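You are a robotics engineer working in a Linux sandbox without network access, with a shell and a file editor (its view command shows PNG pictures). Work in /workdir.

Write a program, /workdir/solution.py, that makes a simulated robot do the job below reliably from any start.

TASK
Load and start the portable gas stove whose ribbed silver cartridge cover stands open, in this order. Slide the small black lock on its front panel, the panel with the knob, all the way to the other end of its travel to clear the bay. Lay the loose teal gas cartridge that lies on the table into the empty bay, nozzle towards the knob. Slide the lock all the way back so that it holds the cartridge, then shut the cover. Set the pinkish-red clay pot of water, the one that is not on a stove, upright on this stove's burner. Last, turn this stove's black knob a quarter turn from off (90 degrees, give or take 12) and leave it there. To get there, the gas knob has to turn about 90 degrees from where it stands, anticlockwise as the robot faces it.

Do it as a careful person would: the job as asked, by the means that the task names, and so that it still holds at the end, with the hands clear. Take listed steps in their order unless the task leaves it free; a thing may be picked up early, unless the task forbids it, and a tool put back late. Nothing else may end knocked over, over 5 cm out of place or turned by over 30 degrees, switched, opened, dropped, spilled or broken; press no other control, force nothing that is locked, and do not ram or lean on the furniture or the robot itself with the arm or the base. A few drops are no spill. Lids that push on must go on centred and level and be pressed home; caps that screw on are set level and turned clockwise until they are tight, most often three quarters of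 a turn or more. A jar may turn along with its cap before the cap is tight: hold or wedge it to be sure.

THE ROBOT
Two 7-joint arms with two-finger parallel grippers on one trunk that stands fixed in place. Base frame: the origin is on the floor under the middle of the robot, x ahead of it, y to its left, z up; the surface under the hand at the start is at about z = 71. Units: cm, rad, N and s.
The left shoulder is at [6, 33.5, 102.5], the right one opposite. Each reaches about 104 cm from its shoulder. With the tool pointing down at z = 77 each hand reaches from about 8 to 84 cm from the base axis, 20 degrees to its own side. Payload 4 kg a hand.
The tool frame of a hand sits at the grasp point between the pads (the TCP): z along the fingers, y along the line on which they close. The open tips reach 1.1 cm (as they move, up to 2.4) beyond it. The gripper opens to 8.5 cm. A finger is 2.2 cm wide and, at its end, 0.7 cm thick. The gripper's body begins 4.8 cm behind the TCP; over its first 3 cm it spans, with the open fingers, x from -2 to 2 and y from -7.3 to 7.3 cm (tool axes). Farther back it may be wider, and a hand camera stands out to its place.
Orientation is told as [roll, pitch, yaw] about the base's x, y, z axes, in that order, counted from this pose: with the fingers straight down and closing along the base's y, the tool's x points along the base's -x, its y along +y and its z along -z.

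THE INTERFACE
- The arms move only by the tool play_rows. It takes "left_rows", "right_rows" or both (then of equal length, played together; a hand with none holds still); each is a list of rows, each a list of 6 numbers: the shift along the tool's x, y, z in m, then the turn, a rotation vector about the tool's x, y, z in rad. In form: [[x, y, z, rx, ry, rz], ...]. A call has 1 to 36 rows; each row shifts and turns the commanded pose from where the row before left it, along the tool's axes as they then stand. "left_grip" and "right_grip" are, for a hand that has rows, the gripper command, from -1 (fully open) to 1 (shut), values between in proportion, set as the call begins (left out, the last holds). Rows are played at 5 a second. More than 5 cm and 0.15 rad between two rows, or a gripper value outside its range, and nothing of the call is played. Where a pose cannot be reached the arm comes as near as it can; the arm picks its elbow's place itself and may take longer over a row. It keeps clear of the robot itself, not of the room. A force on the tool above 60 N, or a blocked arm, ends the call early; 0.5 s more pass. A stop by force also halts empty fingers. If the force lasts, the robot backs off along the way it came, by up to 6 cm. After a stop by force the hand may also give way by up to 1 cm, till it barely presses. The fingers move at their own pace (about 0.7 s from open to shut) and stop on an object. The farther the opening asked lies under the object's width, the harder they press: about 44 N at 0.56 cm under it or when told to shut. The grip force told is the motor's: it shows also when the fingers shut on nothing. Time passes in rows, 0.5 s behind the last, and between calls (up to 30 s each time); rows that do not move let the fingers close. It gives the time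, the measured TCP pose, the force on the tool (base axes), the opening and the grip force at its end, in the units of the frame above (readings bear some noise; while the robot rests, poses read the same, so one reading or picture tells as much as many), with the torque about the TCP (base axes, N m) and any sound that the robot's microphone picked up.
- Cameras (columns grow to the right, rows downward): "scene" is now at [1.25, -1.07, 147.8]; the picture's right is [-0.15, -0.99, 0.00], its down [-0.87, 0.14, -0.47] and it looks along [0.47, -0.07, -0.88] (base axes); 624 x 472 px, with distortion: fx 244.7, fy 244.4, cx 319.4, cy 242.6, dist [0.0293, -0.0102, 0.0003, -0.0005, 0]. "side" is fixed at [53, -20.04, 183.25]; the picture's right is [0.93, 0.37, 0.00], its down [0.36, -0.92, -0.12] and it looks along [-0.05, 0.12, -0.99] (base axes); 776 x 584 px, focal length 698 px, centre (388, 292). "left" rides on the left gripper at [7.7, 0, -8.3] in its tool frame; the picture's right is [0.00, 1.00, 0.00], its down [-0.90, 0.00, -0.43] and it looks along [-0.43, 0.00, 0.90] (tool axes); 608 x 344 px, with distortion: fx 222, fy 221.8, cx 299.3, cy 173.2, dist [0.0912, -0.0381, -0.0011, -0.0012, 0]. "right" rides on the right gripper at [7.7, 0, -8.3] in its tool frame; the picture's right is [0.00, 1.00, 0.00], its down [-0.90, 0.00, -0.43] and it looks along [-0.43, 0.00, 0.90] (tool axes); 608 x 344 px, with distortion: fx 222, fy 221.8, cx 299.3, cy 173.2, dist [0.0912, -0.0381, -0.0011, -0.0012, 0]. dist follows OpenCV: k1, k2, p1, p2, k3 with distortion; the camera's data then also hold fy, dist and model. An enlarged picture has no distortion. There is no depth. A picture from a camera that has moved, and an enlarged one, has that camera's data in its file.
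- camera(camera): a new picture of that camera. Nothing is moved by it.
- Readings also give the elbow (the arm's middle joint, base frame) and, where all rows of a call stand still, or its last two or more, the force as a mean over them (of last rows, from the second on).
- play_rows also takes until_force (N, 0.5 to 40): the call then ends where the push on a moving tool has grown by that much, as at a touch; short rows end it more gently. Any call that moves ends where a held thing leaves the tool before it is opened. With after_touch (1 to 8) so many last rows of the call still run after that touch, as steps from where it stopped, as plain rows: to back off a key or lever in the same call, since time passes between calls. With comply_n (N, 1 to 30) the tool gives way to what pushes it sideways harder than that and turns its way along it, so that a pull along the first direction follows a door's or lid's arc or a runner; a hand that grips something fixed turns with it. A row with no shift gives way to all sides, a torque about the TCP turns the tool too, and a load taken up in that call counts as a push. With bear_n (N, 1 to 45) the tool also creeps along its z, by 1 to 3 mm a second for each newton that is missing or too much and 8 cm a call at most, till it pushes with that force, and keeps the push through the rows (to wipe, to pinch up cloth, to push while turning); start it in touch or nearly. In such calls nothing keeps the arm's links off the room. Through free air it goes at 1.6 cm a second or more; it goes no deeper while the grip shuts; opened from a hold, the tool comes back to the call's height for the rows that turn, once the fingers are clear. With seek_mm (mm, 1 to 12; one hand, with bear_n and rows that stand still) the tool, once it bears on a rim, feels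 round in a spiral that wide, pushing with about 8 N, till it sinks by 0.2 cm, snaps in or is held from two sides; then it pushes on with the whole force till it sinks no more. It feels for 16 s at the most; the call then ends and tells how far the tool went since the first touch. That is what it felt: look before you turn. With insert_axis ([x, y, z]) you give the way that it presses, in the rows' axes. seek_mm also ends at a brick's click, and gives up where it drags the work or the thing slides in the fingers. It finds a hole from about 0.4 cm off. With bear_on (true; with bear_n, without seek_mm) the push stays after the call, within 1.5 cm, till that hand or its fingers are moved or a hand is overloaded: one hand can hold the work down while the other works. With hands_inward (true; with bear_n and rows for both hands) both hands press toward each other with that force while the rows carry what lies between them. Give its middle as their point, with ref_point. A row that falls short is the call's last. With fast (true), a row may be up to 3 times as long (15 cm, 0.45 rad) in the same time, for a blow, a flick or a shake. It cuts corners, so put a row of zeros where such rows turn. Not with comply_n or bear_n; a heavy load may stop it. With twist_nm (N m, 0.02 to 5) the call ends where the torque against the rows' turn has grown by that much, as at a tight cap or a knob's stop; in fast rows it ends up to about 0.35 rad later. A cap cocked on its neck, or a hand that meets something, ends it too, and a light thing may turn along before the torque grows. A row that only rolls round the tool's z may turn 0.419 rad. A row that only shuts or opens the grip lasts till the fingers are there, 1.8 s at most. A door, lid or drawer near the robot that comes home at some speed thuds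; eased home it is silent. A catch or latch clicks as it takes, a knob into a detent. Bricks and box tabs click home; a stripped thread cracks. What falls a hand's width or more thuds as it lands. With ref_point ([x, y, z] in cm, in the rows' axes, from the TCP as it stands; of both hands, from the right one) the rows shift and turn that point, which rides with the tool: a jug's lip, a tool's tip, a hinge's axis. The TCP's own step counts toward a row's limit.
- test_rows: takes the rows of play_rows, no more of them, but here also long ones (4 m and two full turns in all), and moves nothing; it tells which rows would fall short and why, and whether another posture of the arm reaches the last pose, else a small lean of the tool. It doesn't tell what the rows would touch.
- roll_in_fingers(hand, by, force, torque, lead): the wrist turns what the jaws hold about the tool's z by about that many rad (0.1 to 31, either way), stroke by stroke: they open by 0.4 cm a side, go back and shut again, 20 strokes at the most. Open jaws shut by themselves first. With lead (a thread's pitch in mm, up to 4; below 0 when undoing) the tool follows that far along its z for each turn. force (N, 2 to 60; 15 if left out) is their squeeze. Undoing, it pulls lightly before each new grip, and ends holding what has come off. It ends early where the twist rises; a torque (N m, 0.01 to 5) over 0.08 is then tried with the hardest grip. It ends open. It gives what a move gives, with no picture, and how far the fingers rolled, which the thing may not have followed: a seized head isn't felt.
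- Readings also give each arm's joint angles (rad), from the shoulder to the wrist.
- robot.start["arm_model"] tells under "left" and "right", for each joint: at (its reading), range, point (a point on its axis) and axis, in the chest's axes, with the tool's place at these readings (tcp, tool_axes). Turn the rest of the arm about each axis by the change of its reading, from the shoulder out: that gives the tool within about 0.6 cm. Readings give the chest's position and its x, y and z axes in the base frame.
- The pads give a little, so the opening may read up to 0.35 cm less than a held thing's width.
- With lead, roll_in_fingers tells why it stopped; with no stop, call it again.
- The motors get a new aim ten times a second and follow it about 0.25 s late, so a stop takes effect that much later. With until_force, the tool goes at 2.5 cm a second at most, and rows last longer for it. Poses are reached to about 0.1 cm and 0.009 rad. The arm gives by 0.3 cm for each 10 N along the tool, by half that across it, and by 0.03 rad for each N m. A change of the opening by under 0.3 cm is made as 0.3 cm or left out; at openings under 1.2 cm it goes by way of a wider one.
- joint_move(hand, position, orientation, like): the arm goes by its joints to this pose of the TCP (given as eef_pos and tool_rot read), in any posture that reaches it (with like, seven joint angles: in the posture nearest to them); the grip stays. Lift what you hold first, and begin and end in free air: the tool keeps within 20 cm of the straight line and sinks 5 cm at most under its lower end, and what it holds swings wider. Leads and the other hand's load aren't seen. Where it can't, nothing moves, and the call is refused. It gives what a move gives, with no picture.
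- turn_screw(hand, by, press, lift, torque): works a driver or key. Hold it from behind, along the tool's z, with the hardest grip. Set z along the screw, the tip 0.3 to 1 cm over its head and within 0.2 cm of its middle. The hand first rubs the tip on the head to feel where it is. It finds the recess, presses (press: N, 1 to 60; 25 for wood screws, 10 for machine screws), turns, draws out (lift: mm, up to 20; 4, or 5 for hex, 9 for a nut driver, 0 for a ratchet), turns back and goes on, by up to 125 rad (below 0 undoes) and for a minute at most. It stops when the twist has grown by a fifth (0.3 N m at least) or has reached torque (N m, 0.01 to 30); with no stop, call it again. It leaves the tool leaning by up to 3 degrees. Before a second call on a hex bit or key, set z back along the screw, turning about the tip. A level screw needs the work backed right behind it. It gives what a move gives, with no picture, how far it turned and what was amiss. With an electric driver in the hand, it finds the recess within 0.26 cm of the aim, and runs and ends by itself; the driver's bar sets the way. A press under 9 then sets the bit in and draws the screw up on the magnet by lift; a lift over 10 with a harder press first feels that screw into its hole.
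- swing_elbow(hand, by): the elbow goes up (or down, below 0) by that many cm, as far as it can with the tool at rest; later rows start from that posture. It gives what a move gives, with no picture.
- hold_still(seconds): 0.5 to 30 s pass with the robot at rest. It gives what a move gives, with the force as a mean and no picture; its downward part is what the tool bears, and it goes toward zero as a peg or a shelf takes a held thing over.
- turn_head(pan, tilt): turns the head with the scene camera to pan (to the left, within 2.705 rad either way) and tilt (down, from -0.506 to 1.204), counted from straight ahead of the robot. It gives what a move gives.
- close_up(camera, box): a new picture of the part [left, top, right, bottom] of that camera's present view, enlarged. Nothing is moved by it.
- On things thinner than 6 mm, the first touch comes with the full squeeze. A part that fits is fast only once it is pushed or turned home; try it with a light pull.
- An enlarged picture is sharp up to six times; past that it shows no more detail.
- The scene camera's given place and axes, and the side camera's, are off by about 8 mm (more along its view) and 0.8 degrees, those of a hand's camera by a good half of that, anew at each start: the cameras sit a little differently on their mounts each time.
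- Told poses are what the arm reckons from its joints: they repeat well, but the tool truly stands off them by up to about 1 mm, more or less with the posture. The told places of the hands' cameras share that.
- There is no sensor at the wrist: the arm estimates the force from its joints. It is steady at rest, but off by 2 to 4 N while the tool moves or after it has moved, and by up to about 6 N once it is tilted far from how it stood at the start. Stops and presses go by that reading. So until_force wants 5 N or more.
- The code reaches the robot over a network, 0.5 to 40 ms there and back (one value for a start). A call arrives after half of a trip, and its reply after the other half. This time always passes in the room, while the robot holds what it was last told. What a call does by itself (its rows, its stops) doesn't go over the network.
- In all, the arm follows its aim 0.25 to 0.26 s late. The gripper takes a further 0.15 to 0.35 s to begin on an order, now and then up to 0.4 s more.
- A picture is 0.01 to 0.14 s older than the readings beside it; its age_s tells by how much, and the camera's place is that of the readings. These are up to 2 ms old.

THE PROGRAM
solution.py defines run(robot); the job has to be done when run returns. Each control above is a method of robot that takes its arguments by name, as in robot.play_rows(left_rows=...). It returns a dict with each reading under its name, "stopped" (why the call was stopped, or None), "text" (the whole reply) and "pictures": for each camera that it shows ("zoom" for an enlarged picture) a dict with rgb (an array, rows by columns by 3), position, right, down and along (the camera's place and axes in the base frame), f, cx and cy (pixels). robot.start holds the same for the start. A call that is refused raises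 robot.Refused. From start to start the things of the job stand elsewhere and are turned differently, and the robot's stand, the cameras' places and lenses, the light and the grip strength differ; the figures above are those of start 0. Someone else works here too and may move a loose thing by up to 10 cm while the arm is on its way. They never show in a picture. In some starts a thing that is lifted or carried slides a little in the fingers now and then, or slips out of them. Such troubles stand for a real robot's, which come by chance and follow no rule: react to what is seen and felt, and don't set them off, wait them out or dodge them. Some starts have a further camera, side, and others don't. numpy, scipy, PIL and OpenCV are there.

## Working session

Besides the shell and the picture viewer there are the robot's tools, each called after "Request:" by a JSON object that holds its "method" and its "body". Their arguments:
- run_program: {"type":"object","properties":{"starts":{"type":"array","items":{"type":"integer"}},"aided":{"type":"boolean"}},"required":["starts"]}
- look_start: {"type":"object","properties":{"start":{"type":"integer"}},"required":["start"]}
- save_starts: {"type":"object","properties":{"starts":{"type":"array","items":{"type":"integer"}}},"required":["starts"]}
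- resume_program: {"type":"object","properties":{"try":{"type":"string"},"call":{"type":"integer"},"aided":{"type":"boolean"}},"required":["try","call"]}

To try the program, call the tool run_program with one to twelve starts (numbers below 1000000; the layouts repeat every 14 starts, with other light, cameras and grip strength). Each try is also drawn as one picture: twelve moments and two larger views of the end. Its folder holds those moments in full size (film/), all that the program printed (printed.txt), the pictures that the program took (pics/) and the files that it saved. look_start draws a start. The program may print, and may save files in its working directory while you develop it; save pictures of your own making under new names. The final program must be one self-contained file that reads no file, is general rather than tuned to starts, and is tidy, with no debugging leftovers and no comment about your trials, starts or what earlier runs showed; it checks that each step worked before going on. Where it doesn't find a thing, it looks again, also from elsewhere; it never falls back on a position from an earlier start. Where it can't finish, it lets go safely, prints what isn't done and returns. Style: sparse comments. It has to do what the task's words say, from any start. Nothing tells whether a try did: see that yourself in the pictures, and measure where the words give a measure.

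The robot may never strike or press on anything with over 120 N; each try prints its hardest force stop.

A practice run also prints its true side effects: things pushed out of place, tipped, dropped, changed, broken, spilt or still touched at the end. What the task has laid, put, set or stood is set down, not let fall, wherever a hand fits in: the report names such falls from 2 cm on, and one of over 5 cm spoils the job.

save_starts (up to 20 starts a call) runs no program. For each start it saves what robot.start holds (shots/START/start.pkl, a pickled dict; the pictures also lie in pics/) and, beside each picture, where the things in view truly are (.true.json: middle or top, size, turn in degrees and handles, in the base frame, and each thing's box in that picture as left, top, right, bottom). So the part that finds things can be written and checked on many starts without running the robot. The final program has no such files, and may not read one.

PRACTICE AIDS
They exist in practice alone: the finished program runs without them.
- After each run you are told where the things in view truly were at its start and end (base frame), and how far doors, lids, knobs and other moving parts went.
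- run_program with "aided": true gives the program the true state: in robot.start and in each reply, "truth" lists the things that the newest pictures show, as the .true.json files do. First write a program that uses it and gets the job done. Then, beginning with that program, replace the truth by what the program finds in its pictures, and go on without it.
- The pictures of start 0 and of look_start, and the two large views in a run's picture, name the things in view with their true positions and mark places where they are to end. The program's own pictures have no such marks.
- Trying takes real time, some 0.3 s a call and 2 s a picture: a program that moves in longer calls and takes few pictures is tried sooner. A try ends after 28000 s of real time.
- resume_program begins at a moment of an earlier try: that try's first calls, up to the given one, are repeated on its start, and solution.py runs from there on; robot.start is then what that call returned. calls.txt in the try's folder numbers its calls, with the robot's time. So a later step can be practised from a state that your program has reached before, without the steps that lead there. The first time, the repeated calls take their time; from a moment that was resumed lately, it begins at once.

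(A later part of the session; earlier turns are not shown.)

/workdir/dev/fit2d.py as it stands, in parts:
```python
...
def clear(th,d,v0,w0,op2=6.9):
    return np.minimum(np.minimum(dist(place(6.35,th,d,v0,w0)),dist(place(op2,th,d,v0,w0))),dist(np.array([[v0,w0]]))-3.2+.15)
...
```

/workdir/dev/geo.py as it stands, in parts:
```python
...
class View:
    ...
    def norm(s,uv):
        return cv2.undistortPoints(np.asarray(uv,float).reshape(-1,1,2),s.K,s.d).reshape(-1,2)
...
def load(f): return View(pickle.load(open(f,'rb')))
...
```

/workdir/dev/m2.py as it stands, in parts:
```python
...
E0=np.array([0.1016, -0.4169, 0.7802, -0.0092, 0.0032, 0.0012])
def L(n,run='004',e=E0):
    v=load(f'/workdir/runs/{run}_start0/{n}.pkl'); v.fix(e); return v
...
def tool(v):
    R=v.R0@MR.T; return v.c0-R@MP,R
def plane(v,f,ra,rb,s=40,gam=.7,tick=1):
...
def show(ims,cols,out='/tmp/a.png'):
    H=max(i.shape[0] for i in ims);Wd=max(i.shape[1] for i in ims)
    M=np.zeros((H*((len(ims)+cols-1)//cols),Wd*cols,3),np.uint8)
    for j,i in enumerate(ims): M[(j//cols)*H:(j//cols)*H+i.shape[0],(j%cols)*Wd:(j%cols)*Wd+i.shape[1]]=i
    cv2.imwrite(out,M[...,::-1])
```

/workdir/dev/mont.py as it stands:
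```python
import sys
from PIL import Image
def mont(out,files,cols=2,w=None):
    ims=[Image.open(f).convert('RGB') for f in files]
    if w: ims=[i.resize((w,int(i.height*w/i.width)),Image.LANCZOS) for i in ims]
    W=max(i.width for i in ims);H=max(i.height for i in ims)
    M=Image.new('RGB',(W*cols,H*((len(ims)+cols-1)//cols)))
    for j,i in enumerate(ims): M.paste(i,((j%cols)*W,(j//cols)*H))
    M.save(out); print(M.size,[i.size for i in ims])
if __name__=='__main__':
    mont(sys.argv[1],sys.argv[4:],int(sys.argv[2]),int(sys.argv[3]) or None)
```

View /tmp/a.png

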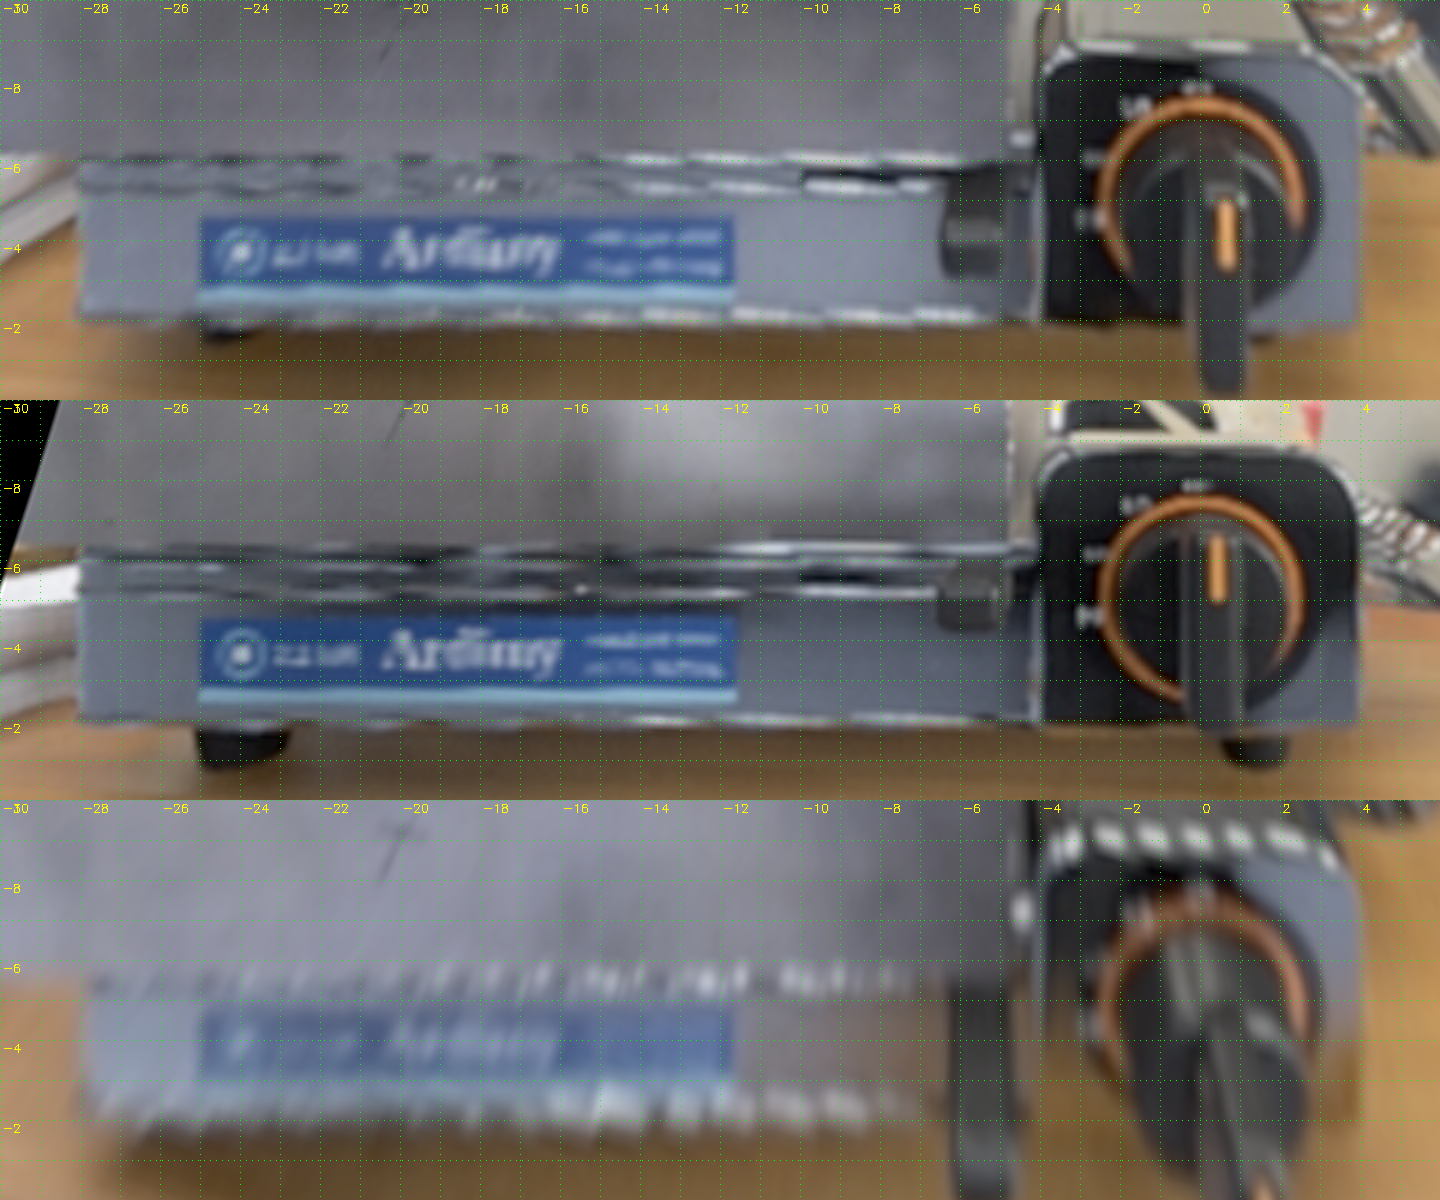

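```bash
cd /workdir; python - <<'E'
exec(open('dev/m2.py').read())
ims=[]
for n,r in (('v0','004'),('v10','004'),('pre','005')):
    ims.append(plane(L(n,r),lambda a,b:np.c_[52.8-a,-17+b,np.full(a.size,77.4)],(-12,12),(-5,5),30))
ims.append(plane(L('held1','005'),lambda a,b:np.c_[52.8-a,-17+b,np.full(a.size,77.4+14.8)],(-12,12),(-5,5),30))
for n,r in (('shut','006'),('k2','009')):
    ims.append(plane(L(n,r),lambda a,b:np.c_[a,-b,np.full(a.size,8.9)]@S.T+O,(-12,12),(-5,5),30))
for n,r in (('pot0','006'),('pot2','006')):
    ims.append(plane(L(n,r),lambda a,b:np.c_[81.6+a,-16.5-b,np.full(a.size,77.7)],(-18,18),(-14,14),20,tick=2))
show(ims[:6],2); show(ims[6:],2,'/tmp/b.png')
E
python dev/mont.py /tmp/c.png 3 600 runs/005_start0/{pre,held1,over,in,out}.png runs/006_start0/{loaded,locked,shut}.png runs/007_start0/g[012].png runs/005_start0/lock5.png
```

```text
(1800, 1356) [(600, 339), (600, 339), (600, 339), (600, 339), (600, 339), (600, 339), (600, 339), (600, 339), (600, 339), (600, 339), (600, 339), (600, 339)]
```

View /tmp/a.png

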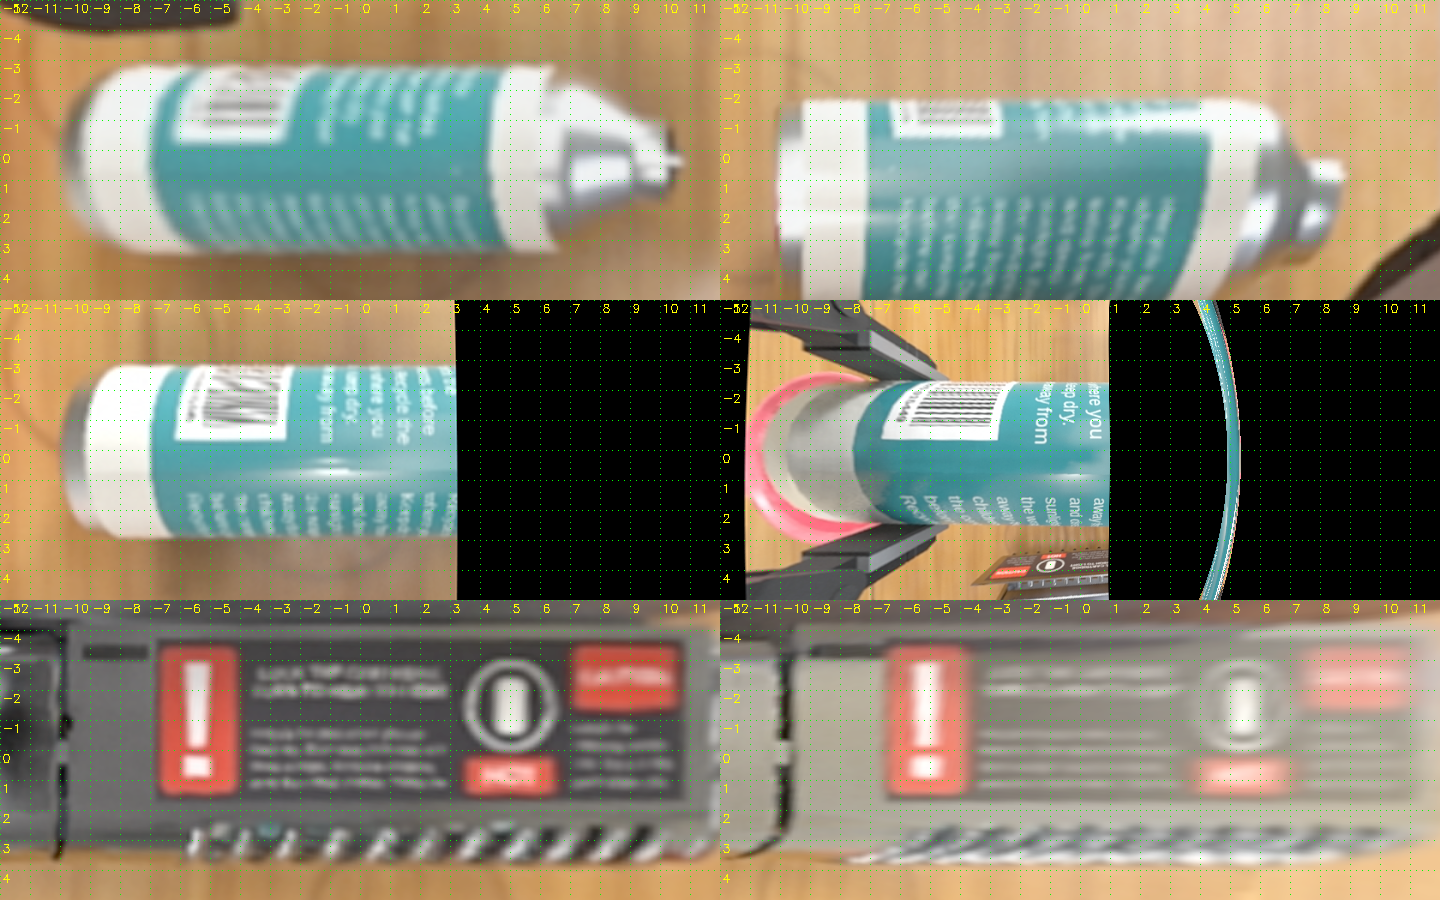

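View /tmp/b.png

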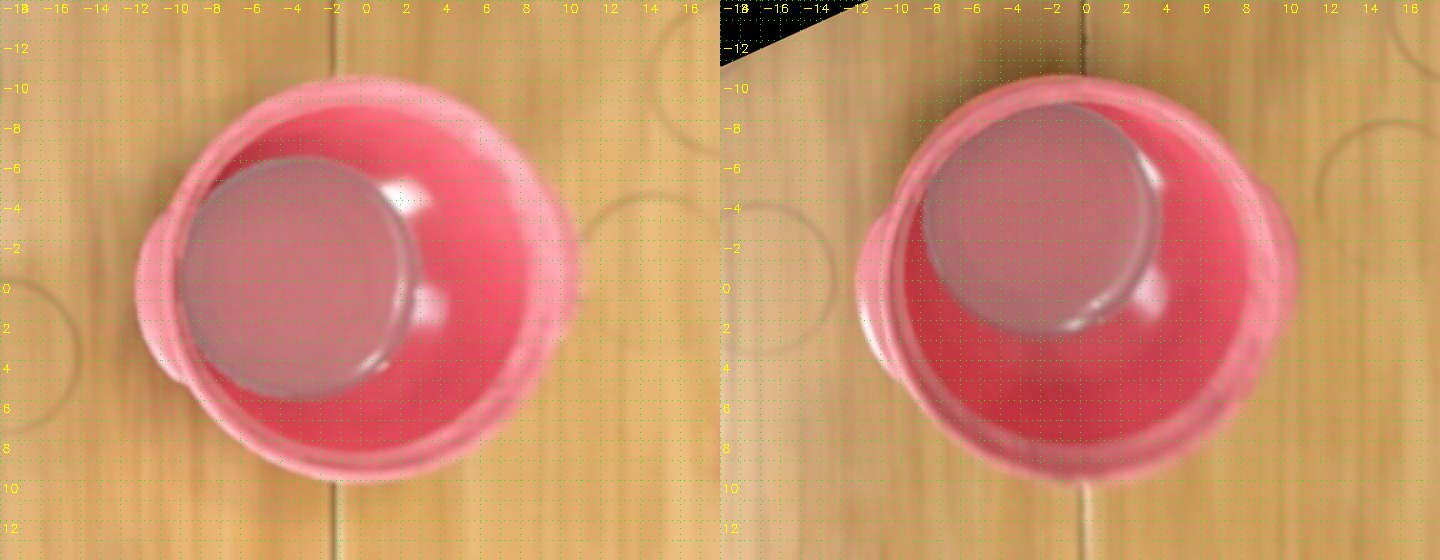

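View /tmp/c.png

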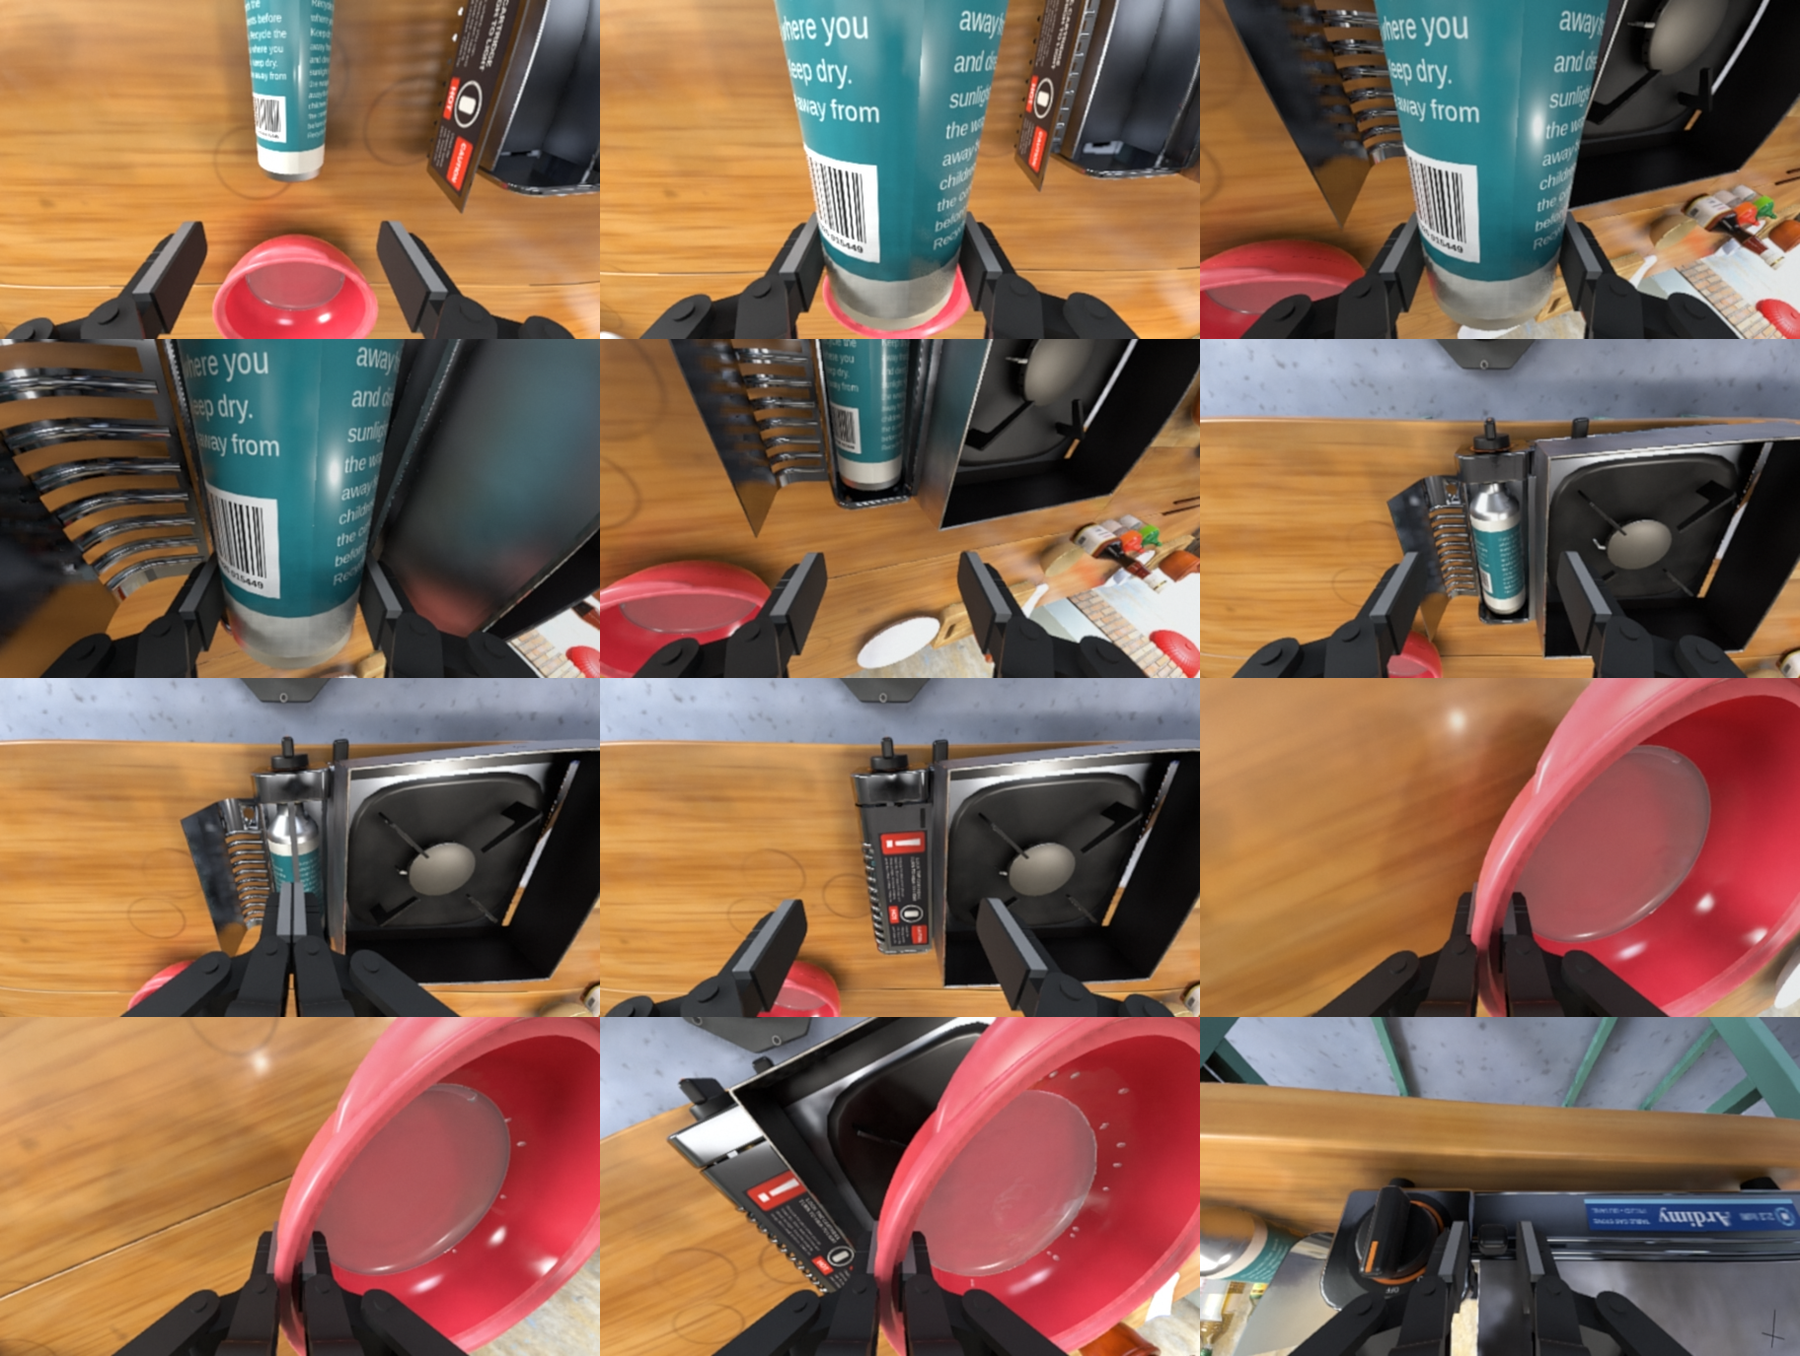

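```bash
cd /workdir; mkdir -p src; cat > src/a_see.py <<'E'
"""Load and light a portable gas stove with the right arm.

Lengths are in cm, angles in degrees, poses are 4x4 matrices.
Stove frame: origin on the table under the bay's centre line, level with the burner;
x from the front panel to the back, y from the bay to the burner, z up.
Cartridge frame: origin at its middle, x toward the nozzle.
Pot frame: origin under its foot, x through its ears.
"""
from collections import namedtuple

import cv2
import numpy as np
from numpy.linalg import inv, norm
from scipy.ndimage import gaussian_filter1d, map_coordinates
from scipy.optimize import least_squares
from scipy.spatial.transform import Rotation

TABLE_ABOUT = 71.0
GUARD_X, GUARD_Y, GUARD_TOP = (-13.3, 13.3), (4.7, 29.7), 13.4
BURNER = (0.0, 17.2, 9.9)
BAY_MIDDLE = (1.06, 0.0, 5.15)
LOCK_HOLDING, LOCK_CLEAR = 5.45, 9.65
HINGE = (1.0, -4.17, 4.2)
COVER_TOP = 8.9
KNOB_HEIGHT, KNOB_FACE, KNOB_LENGTH = 5.13, -15.9, 4.6
CARTRIDGE_RADIUS, CARTRIDGE_HALF, LABEL_ENDS = 3.2, 10.15, (-7.0, 4.35)
POT_RADIUS, POT_RIM, EAR_REACH, EAR_HALF_ANGLE = 9.95, 6.7, 1.25, 27
WIDE_OPEN = 8.52


# ---------------------------------------------------------------- poses

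def at(x=0.0, y=0.0, z=0.0):
    pose = np.eye(4)
    pose[:3, 3] = x, y, z
    return pose


def turn(axes, degrees):
    pose = np.eye(4)
    pose[:3, :3] = Rotation.from_euler(axes, degrees, degrees=True).as_matrix()
    return pose


def nudge(change):
    pose = at(*change[:3])
    pose[:3, :3] = cv2.Rodrigues(np.array(change[3:], float))[0]
    return pose


def moved(pose, points):
    return np.asarray(points, float) @ pose[:3, :3].T + pose[:3, 3]


def distance(a, b):
    return norm(a[:3, 3] - b[:3, 3])


def angle_between(a, b):
    return np.degrees(Rotation.from_matrix(a[:3, :3].T @ b[:3, :3]).magnitude())


def heading(direction):
    return np.degrees(np.arctan2(direction[1], direction[0]))


def grid(xs, ys, zs):
    return np.stack(np.meshgrid(xs, ys, zs, indexing="ij"), -1).astype(float)


def fingertip(opening):
    """How far the tips reach beyond the TCP; the fingers swing on 5.7 cm links."""
    return np.sqrt(5.715 ** 2 - (opening / 2 - 0.5) ** 2) - 3.2


DOWN = turn("y", 180)
PAD_SIDE = at(1.1) @ turn("xz", [90, 90])


# ---------------------------------------------------------------- pictures

def colour_map(rgb, name):
    """About 1 where the picture has the named colour and 0 where it has not."""
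    r, g, b = np.moveaxis(rgb.astype(np.float32), -1, 0)
    total = r + g + b + 40
    usual = np.median(total)
    if name == "dark":
        return np.log(usual / total) / 1.1
    if name == "grey":
        return (b - 0.5 * r) / (0.12 * usual)
    if name == "orange":
        return (r - b) / total / 0.25
    if name == "blue":
        return ((b - r) / total - 0.08) / 0.15
    if name == "teal":
        return (np.minimum(g, b) - r) / total / 0.15
    return (np.minimum(r - g, 0.5 * (r - g) + 2 * (b - g)) / total - 0.02) / 0.1


class View:
    def __init__(self, picture):
        self.rgb = picture["rgb"]
        self.pose = at(*picture["position"])
        axes = np.column_stack([picture[key] for key in ("right", "down", "along")])
        self.pose[:3, :3] = Rotation.from_matrix(axes).as_matrix()
        self.focal = np.array([picture["f"], picture.get("fy", picture["f"])])
        self.centre = np.array([picture["cx"], picture["cy"]]) - 0.5
        self.lens = picture.get("dist", np.zeros(5))
        self.clear = np.zeros(self.rgb.shape[:2], np.uint8)
        self.clear[3:-3, 3:-3] = 1
        self.maps = {}

    def project(self, pose, points):
        local = moved(inv(self.pose) @ pose, points)
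        x, y = np.moveaxis(local[..., :2] / np.maximum(local[..., 2:], 0.1), -1, 0).clip(-9, 9)
        k1, k2, p1, p2, k3 = self.lens
        r2 = np.minimum(x * x + y * y, 2.8)
        gain = 1 + r2 * (k1 + r2 * (k2 + r2 * k3))
        bent = [x * gain + 2 * p1 * x * y + p2 * (r2 + 2 * x * x),
                y * gain + 2 * p2 * x * y + p1 * (r2 + 2 * y * y)]
        return np.stack(bent, -1) * self.focal + self.centre

    def hide_fingers(self, tool, opening):
        half, tip = opening / 2, fingertip(opening)
        pad = [(half, tip), (half + 1.4, tip - 0.6), (half + 1.5, tip - 4.5), (half, tip - 4.5)]
        links = [(half - 0.2, tip - 4), (half + 3, tip - 4.2), (7.3, -6), (0, -6)]
        for side in (-1, 1):
            for outline, depth in ((pad, 1.3), (links, 2.0)):
                corners = [(x, side * y, z) for y, z in outline for x in (-depth, depth)]
                hull = cv2.convexHull(np.int32(self.project(tool, corners)))
                cv2.fillConvexPoly(self.clear, hull, 0)
        self.clear = cv2.erode(self.clear, np.ones((5, 5), np.uint8))

    def read(self, colour, pixels):
        """The colour's strength at these pixels; NaN where they are out of sight."""
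        if colour not in self.maps:
            self.maps[colour] = colour_map(self.rgb, colour)
        where = [pixels[..., 1], pixels[..., 0]]
        seen = map_coordinates(self.clear, where, order=0) > 0
        return np.where(seen, map_coordinates(self.maps[colour], where, order=1), np.nan)

    def sample(self, colour, pose, points):
        return self.read(colour, self.project(pose, points))

    def share(self, colour, pose, points):
        return np.mean(self.sample(colour, pose, points) > 0.5)


# ---------------------------------------------------------------- outlines

# The colour lies inside the edge, or along it where the edge is a thin stripe.
Edge = namedtuple("Edge", "points outward colour stripe", defaults=[False])


def polygon(corners, colour, spacing):
    corners = np.array(corners, float)
    edges = []
    for a, b in zip(corners, np.roll(corners, -1, 0)):
        count = max(2, round(norm(b - a) / spacing))
        points = np.linspace(a, b, count + 2)[1:-1]
        outward = (a + b) / 2 - corners.mean(0)
        edges.append(Edge(points, np.tile(outward / norm(outward), (count, 1)), colour))
    return edges


def around_x(angles):
    return np.column_stack([0 * angles, np.cos(angles), np.sin(angles)])


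def pad_outline(opening):
    """The grey side faces of both pads, in the frame PAD_SIDE."""
    inner, outer = opening / 2 + 0.19, opening / 2 + 0.72
    base, tip = fingertip(opening) - 3.76, fingertip(opening) - 0.3
    corners = np.array([(inner, base, 0), (outer, base, 0), (outer, tip, 0), (inner, tip, 0)])
    return [edge for side in (-1, 1) for edge in polygon(corners * [side, 1, 1], "grey", 0.2)]


def guard_outline():
    (front, back), (right, left) = GUARD_X, GUARD_Y
    corners = [(front, right), (back, right), (back, left), (front, left)]
    return polygon([(x, y, GUARD_TOP) for x, y in corners], "dark", 0.8)


def stove_outline(eye):
    edges = guard_outline() if eye[2] > GUARD_TOP + 5 else []
    if eye[0] < -21:
        sign = [(11.7, 2.45), (25.0, 2.45), (25.0, 4.6), (11.7, 4.6)]
        edges += polygon([(-12.9, y, z) for y, z in sign], "blue", 0.4)
        facing = np.arctan2(eye[2] - KNOB_HEIGHT, eye[1])
        radial = around_x(facing + np.linspace(-1.5, 1.5, 50))
        edges.append(Edge(2.36 * radial + (-13.05, 0, KNOB_HEIGHT), radial, "orange", True))
    return edges


def label_outline(eye):
    """The cartridge's teal label: both flanks and the halves of its ends that face the eye."""
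    facing = np.arctan2(eye[2], eye[1])
    half = np.arccos(min(0.9, CARTRIDGE_RADIUS / norm(eye[1:])))
    along = np.linspace(*LABEL_ENDS, 32)[1:-1, None] * [1, 0, 0]
    edges = [Edge(along + CARTRIDGE_RADIUS * radial, np.tile(radial, (30, 1)), "teal")
             for radial in around_x(facing + np.array([-half, half]))]
    arc = CARTRIDGE_RADIUS * around_x(facing + np.linspace(-0.8, 0.8, 20) * half)
    for end in LABEL_ENDS:
        edges.append(Edge(arc + (end, 0, 0), np.tile([np.sign(end), 0, 0], (20, 1)), "teal"))
    return edges


def pot_outline(eye, ears=True):
    """The rim, less the near stretch where the belly stands out past it."""
    lean = norm(eye[:2]) - POT_RADIUS - 0.5 * (eye[2] - POT_RIM)
    skipped = np.clip(8 * lean, 0, 60)
    angles = heading(eye) + np.linspace(skipped, 360 - skipped, 100)
    off_ear = ((angles + 90) % 180 - 90) / EAR_HALF_ANGLE
    radius = POT_RADIUS + ears * EAR_REACH * np.maximum(1 - off_ear ** 2, 0) ** 0.7
    radial = np.roll(around_x(np.radians(angles)), -1, 1)
    return [Edge(radial * radius[:, None] + (0, 0, POT_RIM), radial, "red")]


def mark_outline(eye):
    points = np.linspace((KNOB_FACE, 0, 0.8), (KNOB_FACE, 0, 1.8), 12)
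    return [Edge(points, np.tile([0, 1, 0], (12, 1)), "orange", True)]


# ---------------------------------------------------------------- matching

def search(view, edges, frames, span, step, gap):
    """Slides a flat outline over each frame's xy plane; gives the best contrast and its pose."""
    points = np.vstack([edge.points for edge in edges])
    outward = np.vstack([edge.outward for edge in edges])
    middle = points.mean(0)
    size = int(np.abs(points - middle).max() / step + gap / step) + 2
    kernel = np.zeros((2 * size + 1, 2 * size + 1), np.float32)
    for sign in (1, -1):
        cells = np.rint((points - middle - sign * gap * outward)[:, :2] / step).astype(int) + size
        np.add.at(kernel, tuple(cells.T), sign / len(points))
    ticks = step * np.arange(-int(span / step) - size, int(span / step) + size + 1)
    plane = grid(ticks, ticks, [0])[:, :, 0]
    best = (0.0, frames[0])
    for frame in frames:
        flat = np.nan_to_num(view.sample(edges[0].colour, frame, plane + middle)).clip(0, 1)
        score = cv2.filter2D(cv2.blur(flat, (3, 3)), -1, kernel)[size:-size, size:-size]
        i, j = np.unravel_index(score.argmax(), score.shape)
        if score[i, j] > best[0]:
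            best = (score[i, j], frame @ at(ticks[i + size], ticks[j + size]))
    return best


def snap(view, pose, edge, reach):
    """Looks across an edge for its place in the picture: pixels, normals, found, in sight."""
    pixels = view.project(pose, edge.points)
    along = np.gradient(pixels, axis=0)
    along /= norm(along, axis=1, keepdims=True) + 1e-9
    across = along[:, ::-1] * [1, -1]
    outward = view.project(pose, edge.points + 0.1 * edge.outward) - pixels
    across *= np.sign((across * outward).sum(1, keepdims=True))
    offsets = np.arange(-reach - 3, reach + 3.1, 0.25)
    scan = pixels[:, None] + offsets[:, None] * across[:, None]
    profile = np.mean([view.read(edge.colour, scan + k * along[:, None]) for k in (-1, 0, 1)], 0)
    if edge.stripe:
        strength = -80 * gaussian_filter1d(profile, 6, order=2, truncate=3, mode="nearest")
    else:
        strength = -12 * gaussian_filter1d(profile, 4, order=1, truncate=3, mode="nearest")
    strength, offsets = strength[:, 12:-12], offsets[12:-12]
    in_sight = np.isfinite(strength[:, len(offsets) // 2])
    strength = np.nan_to_num(strength) * (1 - 0.4 * (offsets / reach) ** 2)
    peak = strength.argmax(1)
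    found = in_sight & (strength.max(1) > 0.12) & (np.abs(offsets[peak]) < reach)
    return pixels + offsets[peak, None] * across, across, found, in_sight


def fit(sightings, guess, spread, reaches=(8, 5, 3, 3)):
    """Fits a pose to (view, outline) pairs; gives it with the share of the outline that matches.

    spread: how far the guess may be off, along and about its own axes.
    """
    spread = np.r_[spread[:3], np.radians(spread[3:])]
    free = spread > 0
    change = np.zeros(6)
    for reach in reaches:
        pose = guess @ nudge(change)
        matches, in_sight = [], 0
        for view, outline in sightings:
            for edge in outline((inv(pose) @ view.pose)[:3, 3]):
                pixels, across, found, seen = snap(view, pose, edge, reach)
                matches.append((view, edge.points[found], pixels[found], across[found]))
                in_sight += seen.sum()
        if in_sight < 10:
            return guess, 0.0

        def misses(values):
            change[free] = values
            pose = guess @ nudge(change)
            return np.concatenate([((view.project(pose, points) - pixels) * across).sum(1)
                                   for view, points, pixels, across in matches])

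        values = least_squares(lambda v: np.r_[misses(v), v / spread[free]], change[free],
                               loss="cauchy", f_scale=reach / 4, x_scale=spread[free]).x
        support = np.sum(np.abs(misses(values)) < 1.5) / in_sight
    return guess @ nudge(change), support


def tool_as_seen(views, openings, tool):
    """Where the hand camera's told place puts the tool, judged by the pads in its pictures."""
    planes = [tool @ PAD_SIDE @ at(z=depth) for depth in np.arange(-1.8, 1.9, 0.1)]
    _, guess = search(views[0], pad_outline(openings[0]), planes, 2.2, 0.05, 0.13)
    sightings = [(view, lambda eye, opening=opening: pad_outline(opening))
                 for view, opening in zip(views, openings)]
    pose, support = fit(sightings, guess, [1, 1, 1, 0.3, 0.3, 0.3], (4, 3, 2))
    return pose @ inv(PAD_SIDE), support


def spot_stove(view, near, span, heights, yaws):
    frames = [near @ at(0, BURNER[1], z) @ turn("z", yaw) @ at(y=-BURNER[1])
              for z in heights for yaw in yaws]
    contrast, pose = search(view, guard_outline(), frames, span, 0.5, 0.9)
    return pose if contrast > 0.4 else None


def spot_cartridge(view, near, span):
    flat = [(LABEL_ENDS[0], -3.2, 0), (LABEL_ENDS[1], -3.2, 0),
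            (LABEL_ENDS[1], 3.2, 0), (LABEL_ENDS[0], 3.2, 0)]
    frames = [at(*near) @ turn("z", yaw) for yaw in range(0, 180, 6)]
    contrast, pose = search(view, polygon(flat, "teal", 0.4), frames, span, 0.4, 0.9)
    if contrast < 0.35:
        return None
    nose = grid(np.linspace(8, 9.6, 6), [-0.4, 0, 0.4], [0])
    ways = [pose, pose @ at(sum(LABEL_ENDS)) @ turn("z", 180)]
    return min(ways, key=lambda way: np.nan_to_num(view.sample("orange", way, nose), nan=1).mean())


def spot_pot(view, near, span):
    rim = pot_outline(np.array([0, 0, 99]), ears=False)
    contrast, pose = search(view, rim, [at(*near)], span, 0.4, 1.2)
    return pose if contrast > 0.55 else None
E
cat > dev/t1.py <<'E'
exec(open('/workdir/dev/m2.py').read())
import importlib.util,sys,time,json,glob
sp=importlib.util.spec_from_file_location('s','/workdir/src/a_see.py'); s=importlib.util.module_from_spec(sp); sp.loader.exec_module(s)
def T(p,R):
    M=np.eye(4);M[:3,:3]=R;M[:3,3]=p;return M
def vec(M): return np.r_[M[:3,3],np.degrees(Rot.from_matrix(M[:3,:3]).as_rotvec())]
def V(n,run='004'):
    p=pickle.load(open(f'/workdir/runs/{run}_start0/{n}.pkl','rb')); return s.View(p),T(*tool(View(p)))
def draw(v,pose,outline,k=2):
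    im=cv2.resize(v.rgb,None,fx=k,fy=k,interpolation=cv2.INTER_CUBIC); im=(255*(im/255)**.7).astype(np.uint8)
    c=cv2.resize(v.clear,None,fx=k,fy=k); im[cv2.Canny(c*255,10,20)>0]=(255,0,255)
    for e in outline((np.linalg.inv(pose)@v.pose)[:3,3]):
        q,n,f,seen=s.snap(v,pose,e,3); p=v.project(pose,e.points)
        for a,b,ff,ss in zip(p,q,f,seen):
            if ss: cv2.circle(im,tuple(np.int32(((a+.5)*k-.5)*16)),20,(0,255,0) if ff and np.linalg.norm(a-b)<1.5 else (255,255,0) if ff else (255,0,0),-1,cv2.LINE_AA,4)
    return im
def truth(st):
    D={}
    for f in glob.glob(f'/workdir/shots/{st}/pics/*.true.json'):
        d=json.load(open(f))
        for t in (d if isinstance(d,list) else d['things']): D[t['name']]=t
    return D
E
python - <<'E'
exec(open('dev/t1.py').read())
print(s.PAD_SIDE.round(2))
vs=[V('fing-1'),V('fing0.5')]; tl=vs[0][1]
t=time.time(); seen,sup=s.tool_as_seen([v for v,_ in vs],[8.52,2.13],tl); print(time.time()-t,sup)
cor=np.linalg.inv(np.linalg.inv(tl)@seen)
C=vs[0][0].pose; print('mount',vec(np.linalg.inv(C)@tl@cor@np.linalg.inv(tl)@C),'E0',E0[:3],np.degrees(E0[3:]))
ST=T(O,S); ims=[]
for n,r,op in [(f'v{i}','004',8.52) for i in range(12)]+[('loaded','006',8.52),('lock5','005',2.7),('k2','009',8.52),('k3','010',8.52)]:
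    v,tl=V(n,r); v.pose=tl@cor@np.linalg.inv(tl)@v.pose; v.hide_fingers(tl,op)
    t=time.time(); p,sup=s.fit([(v,s.stove_outline)],ST,[2,2,2,0,0,3]); 
    print(n,vec(np.linalg.inv(ST)@p),round(sup,2),round(time.time()-t,2))
    if n in('v1','v4','v5','loaded','lock5','k2'): ims.append(draw(v,p,s.stove_outline,1.5))
show(ims,2)
E
```

```text
[[ 0.  -0.   1.   1.1]
 [ 1.   0.  -0.   0. ]
 [ 0.   1.   0.   0. ]
 [ 0.   0.   0.   1. ]]
0.7096900939941406 0.9625
mount [ 0.125 -0.309  0.758  0.101  0.089  0.034] E0 [ 0.102 -0.417  0.78 ] [-0.527  0.183  0.069]
v0 [-0.228  1.084 -0.872  0.     0.    -0.153] 0.99 0.04
v1 [-0.142  0.317 -0.654  0.     0.    -0.172] 0.87 0.06
v2 [-0.334  0.373 -0.454  0.     0.    -0.014] 0.95 0.04
v3 [0.017 0.227 0.055 0.    0.    0.089] 0.92 0.04
v4 [ 0.102  0.207 -0.521  0.     0.     0.192] 0.64 0.11
v5 [ 0.354  0.252 -0.468  0.     0.     0.288] 0.67 0.09
v6 [ 0.133  0.032 -0.055  0.     0.     0.625] 0.73 0.05
v7 [ 0.111  0.316 -0.54   0.     0.    -0.008] 0.74 0.1
v8 [ 0.064  0.291 -0.502  0.     0.     0.187] 1.0 0.04
v9 [ 0.023  0.316 -0.286  0.     0.    -0.182] 1.0 0.04
v10 [ 0.003  0.47  -0.556  0.     0.     0.046] 0.96 0.04
v11 [-0.012  1.024 -0.91   0.     0.     0.516] 0.99 0.04
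loaded [ 0.012  0.439 -0.578  0.     0.    -0.227] 0.86 0.04
lock5 [ 2.536 -0.358 -0.681  0.     0.     0.615] 0.81 0.06
k2 [-0.76  -0.153  0.32   0.     0.    -0.566] 0.68 0.1
k3 [ 0.132  0.086 -0.098  0.     0.     0.543] 0.7 0.07
```

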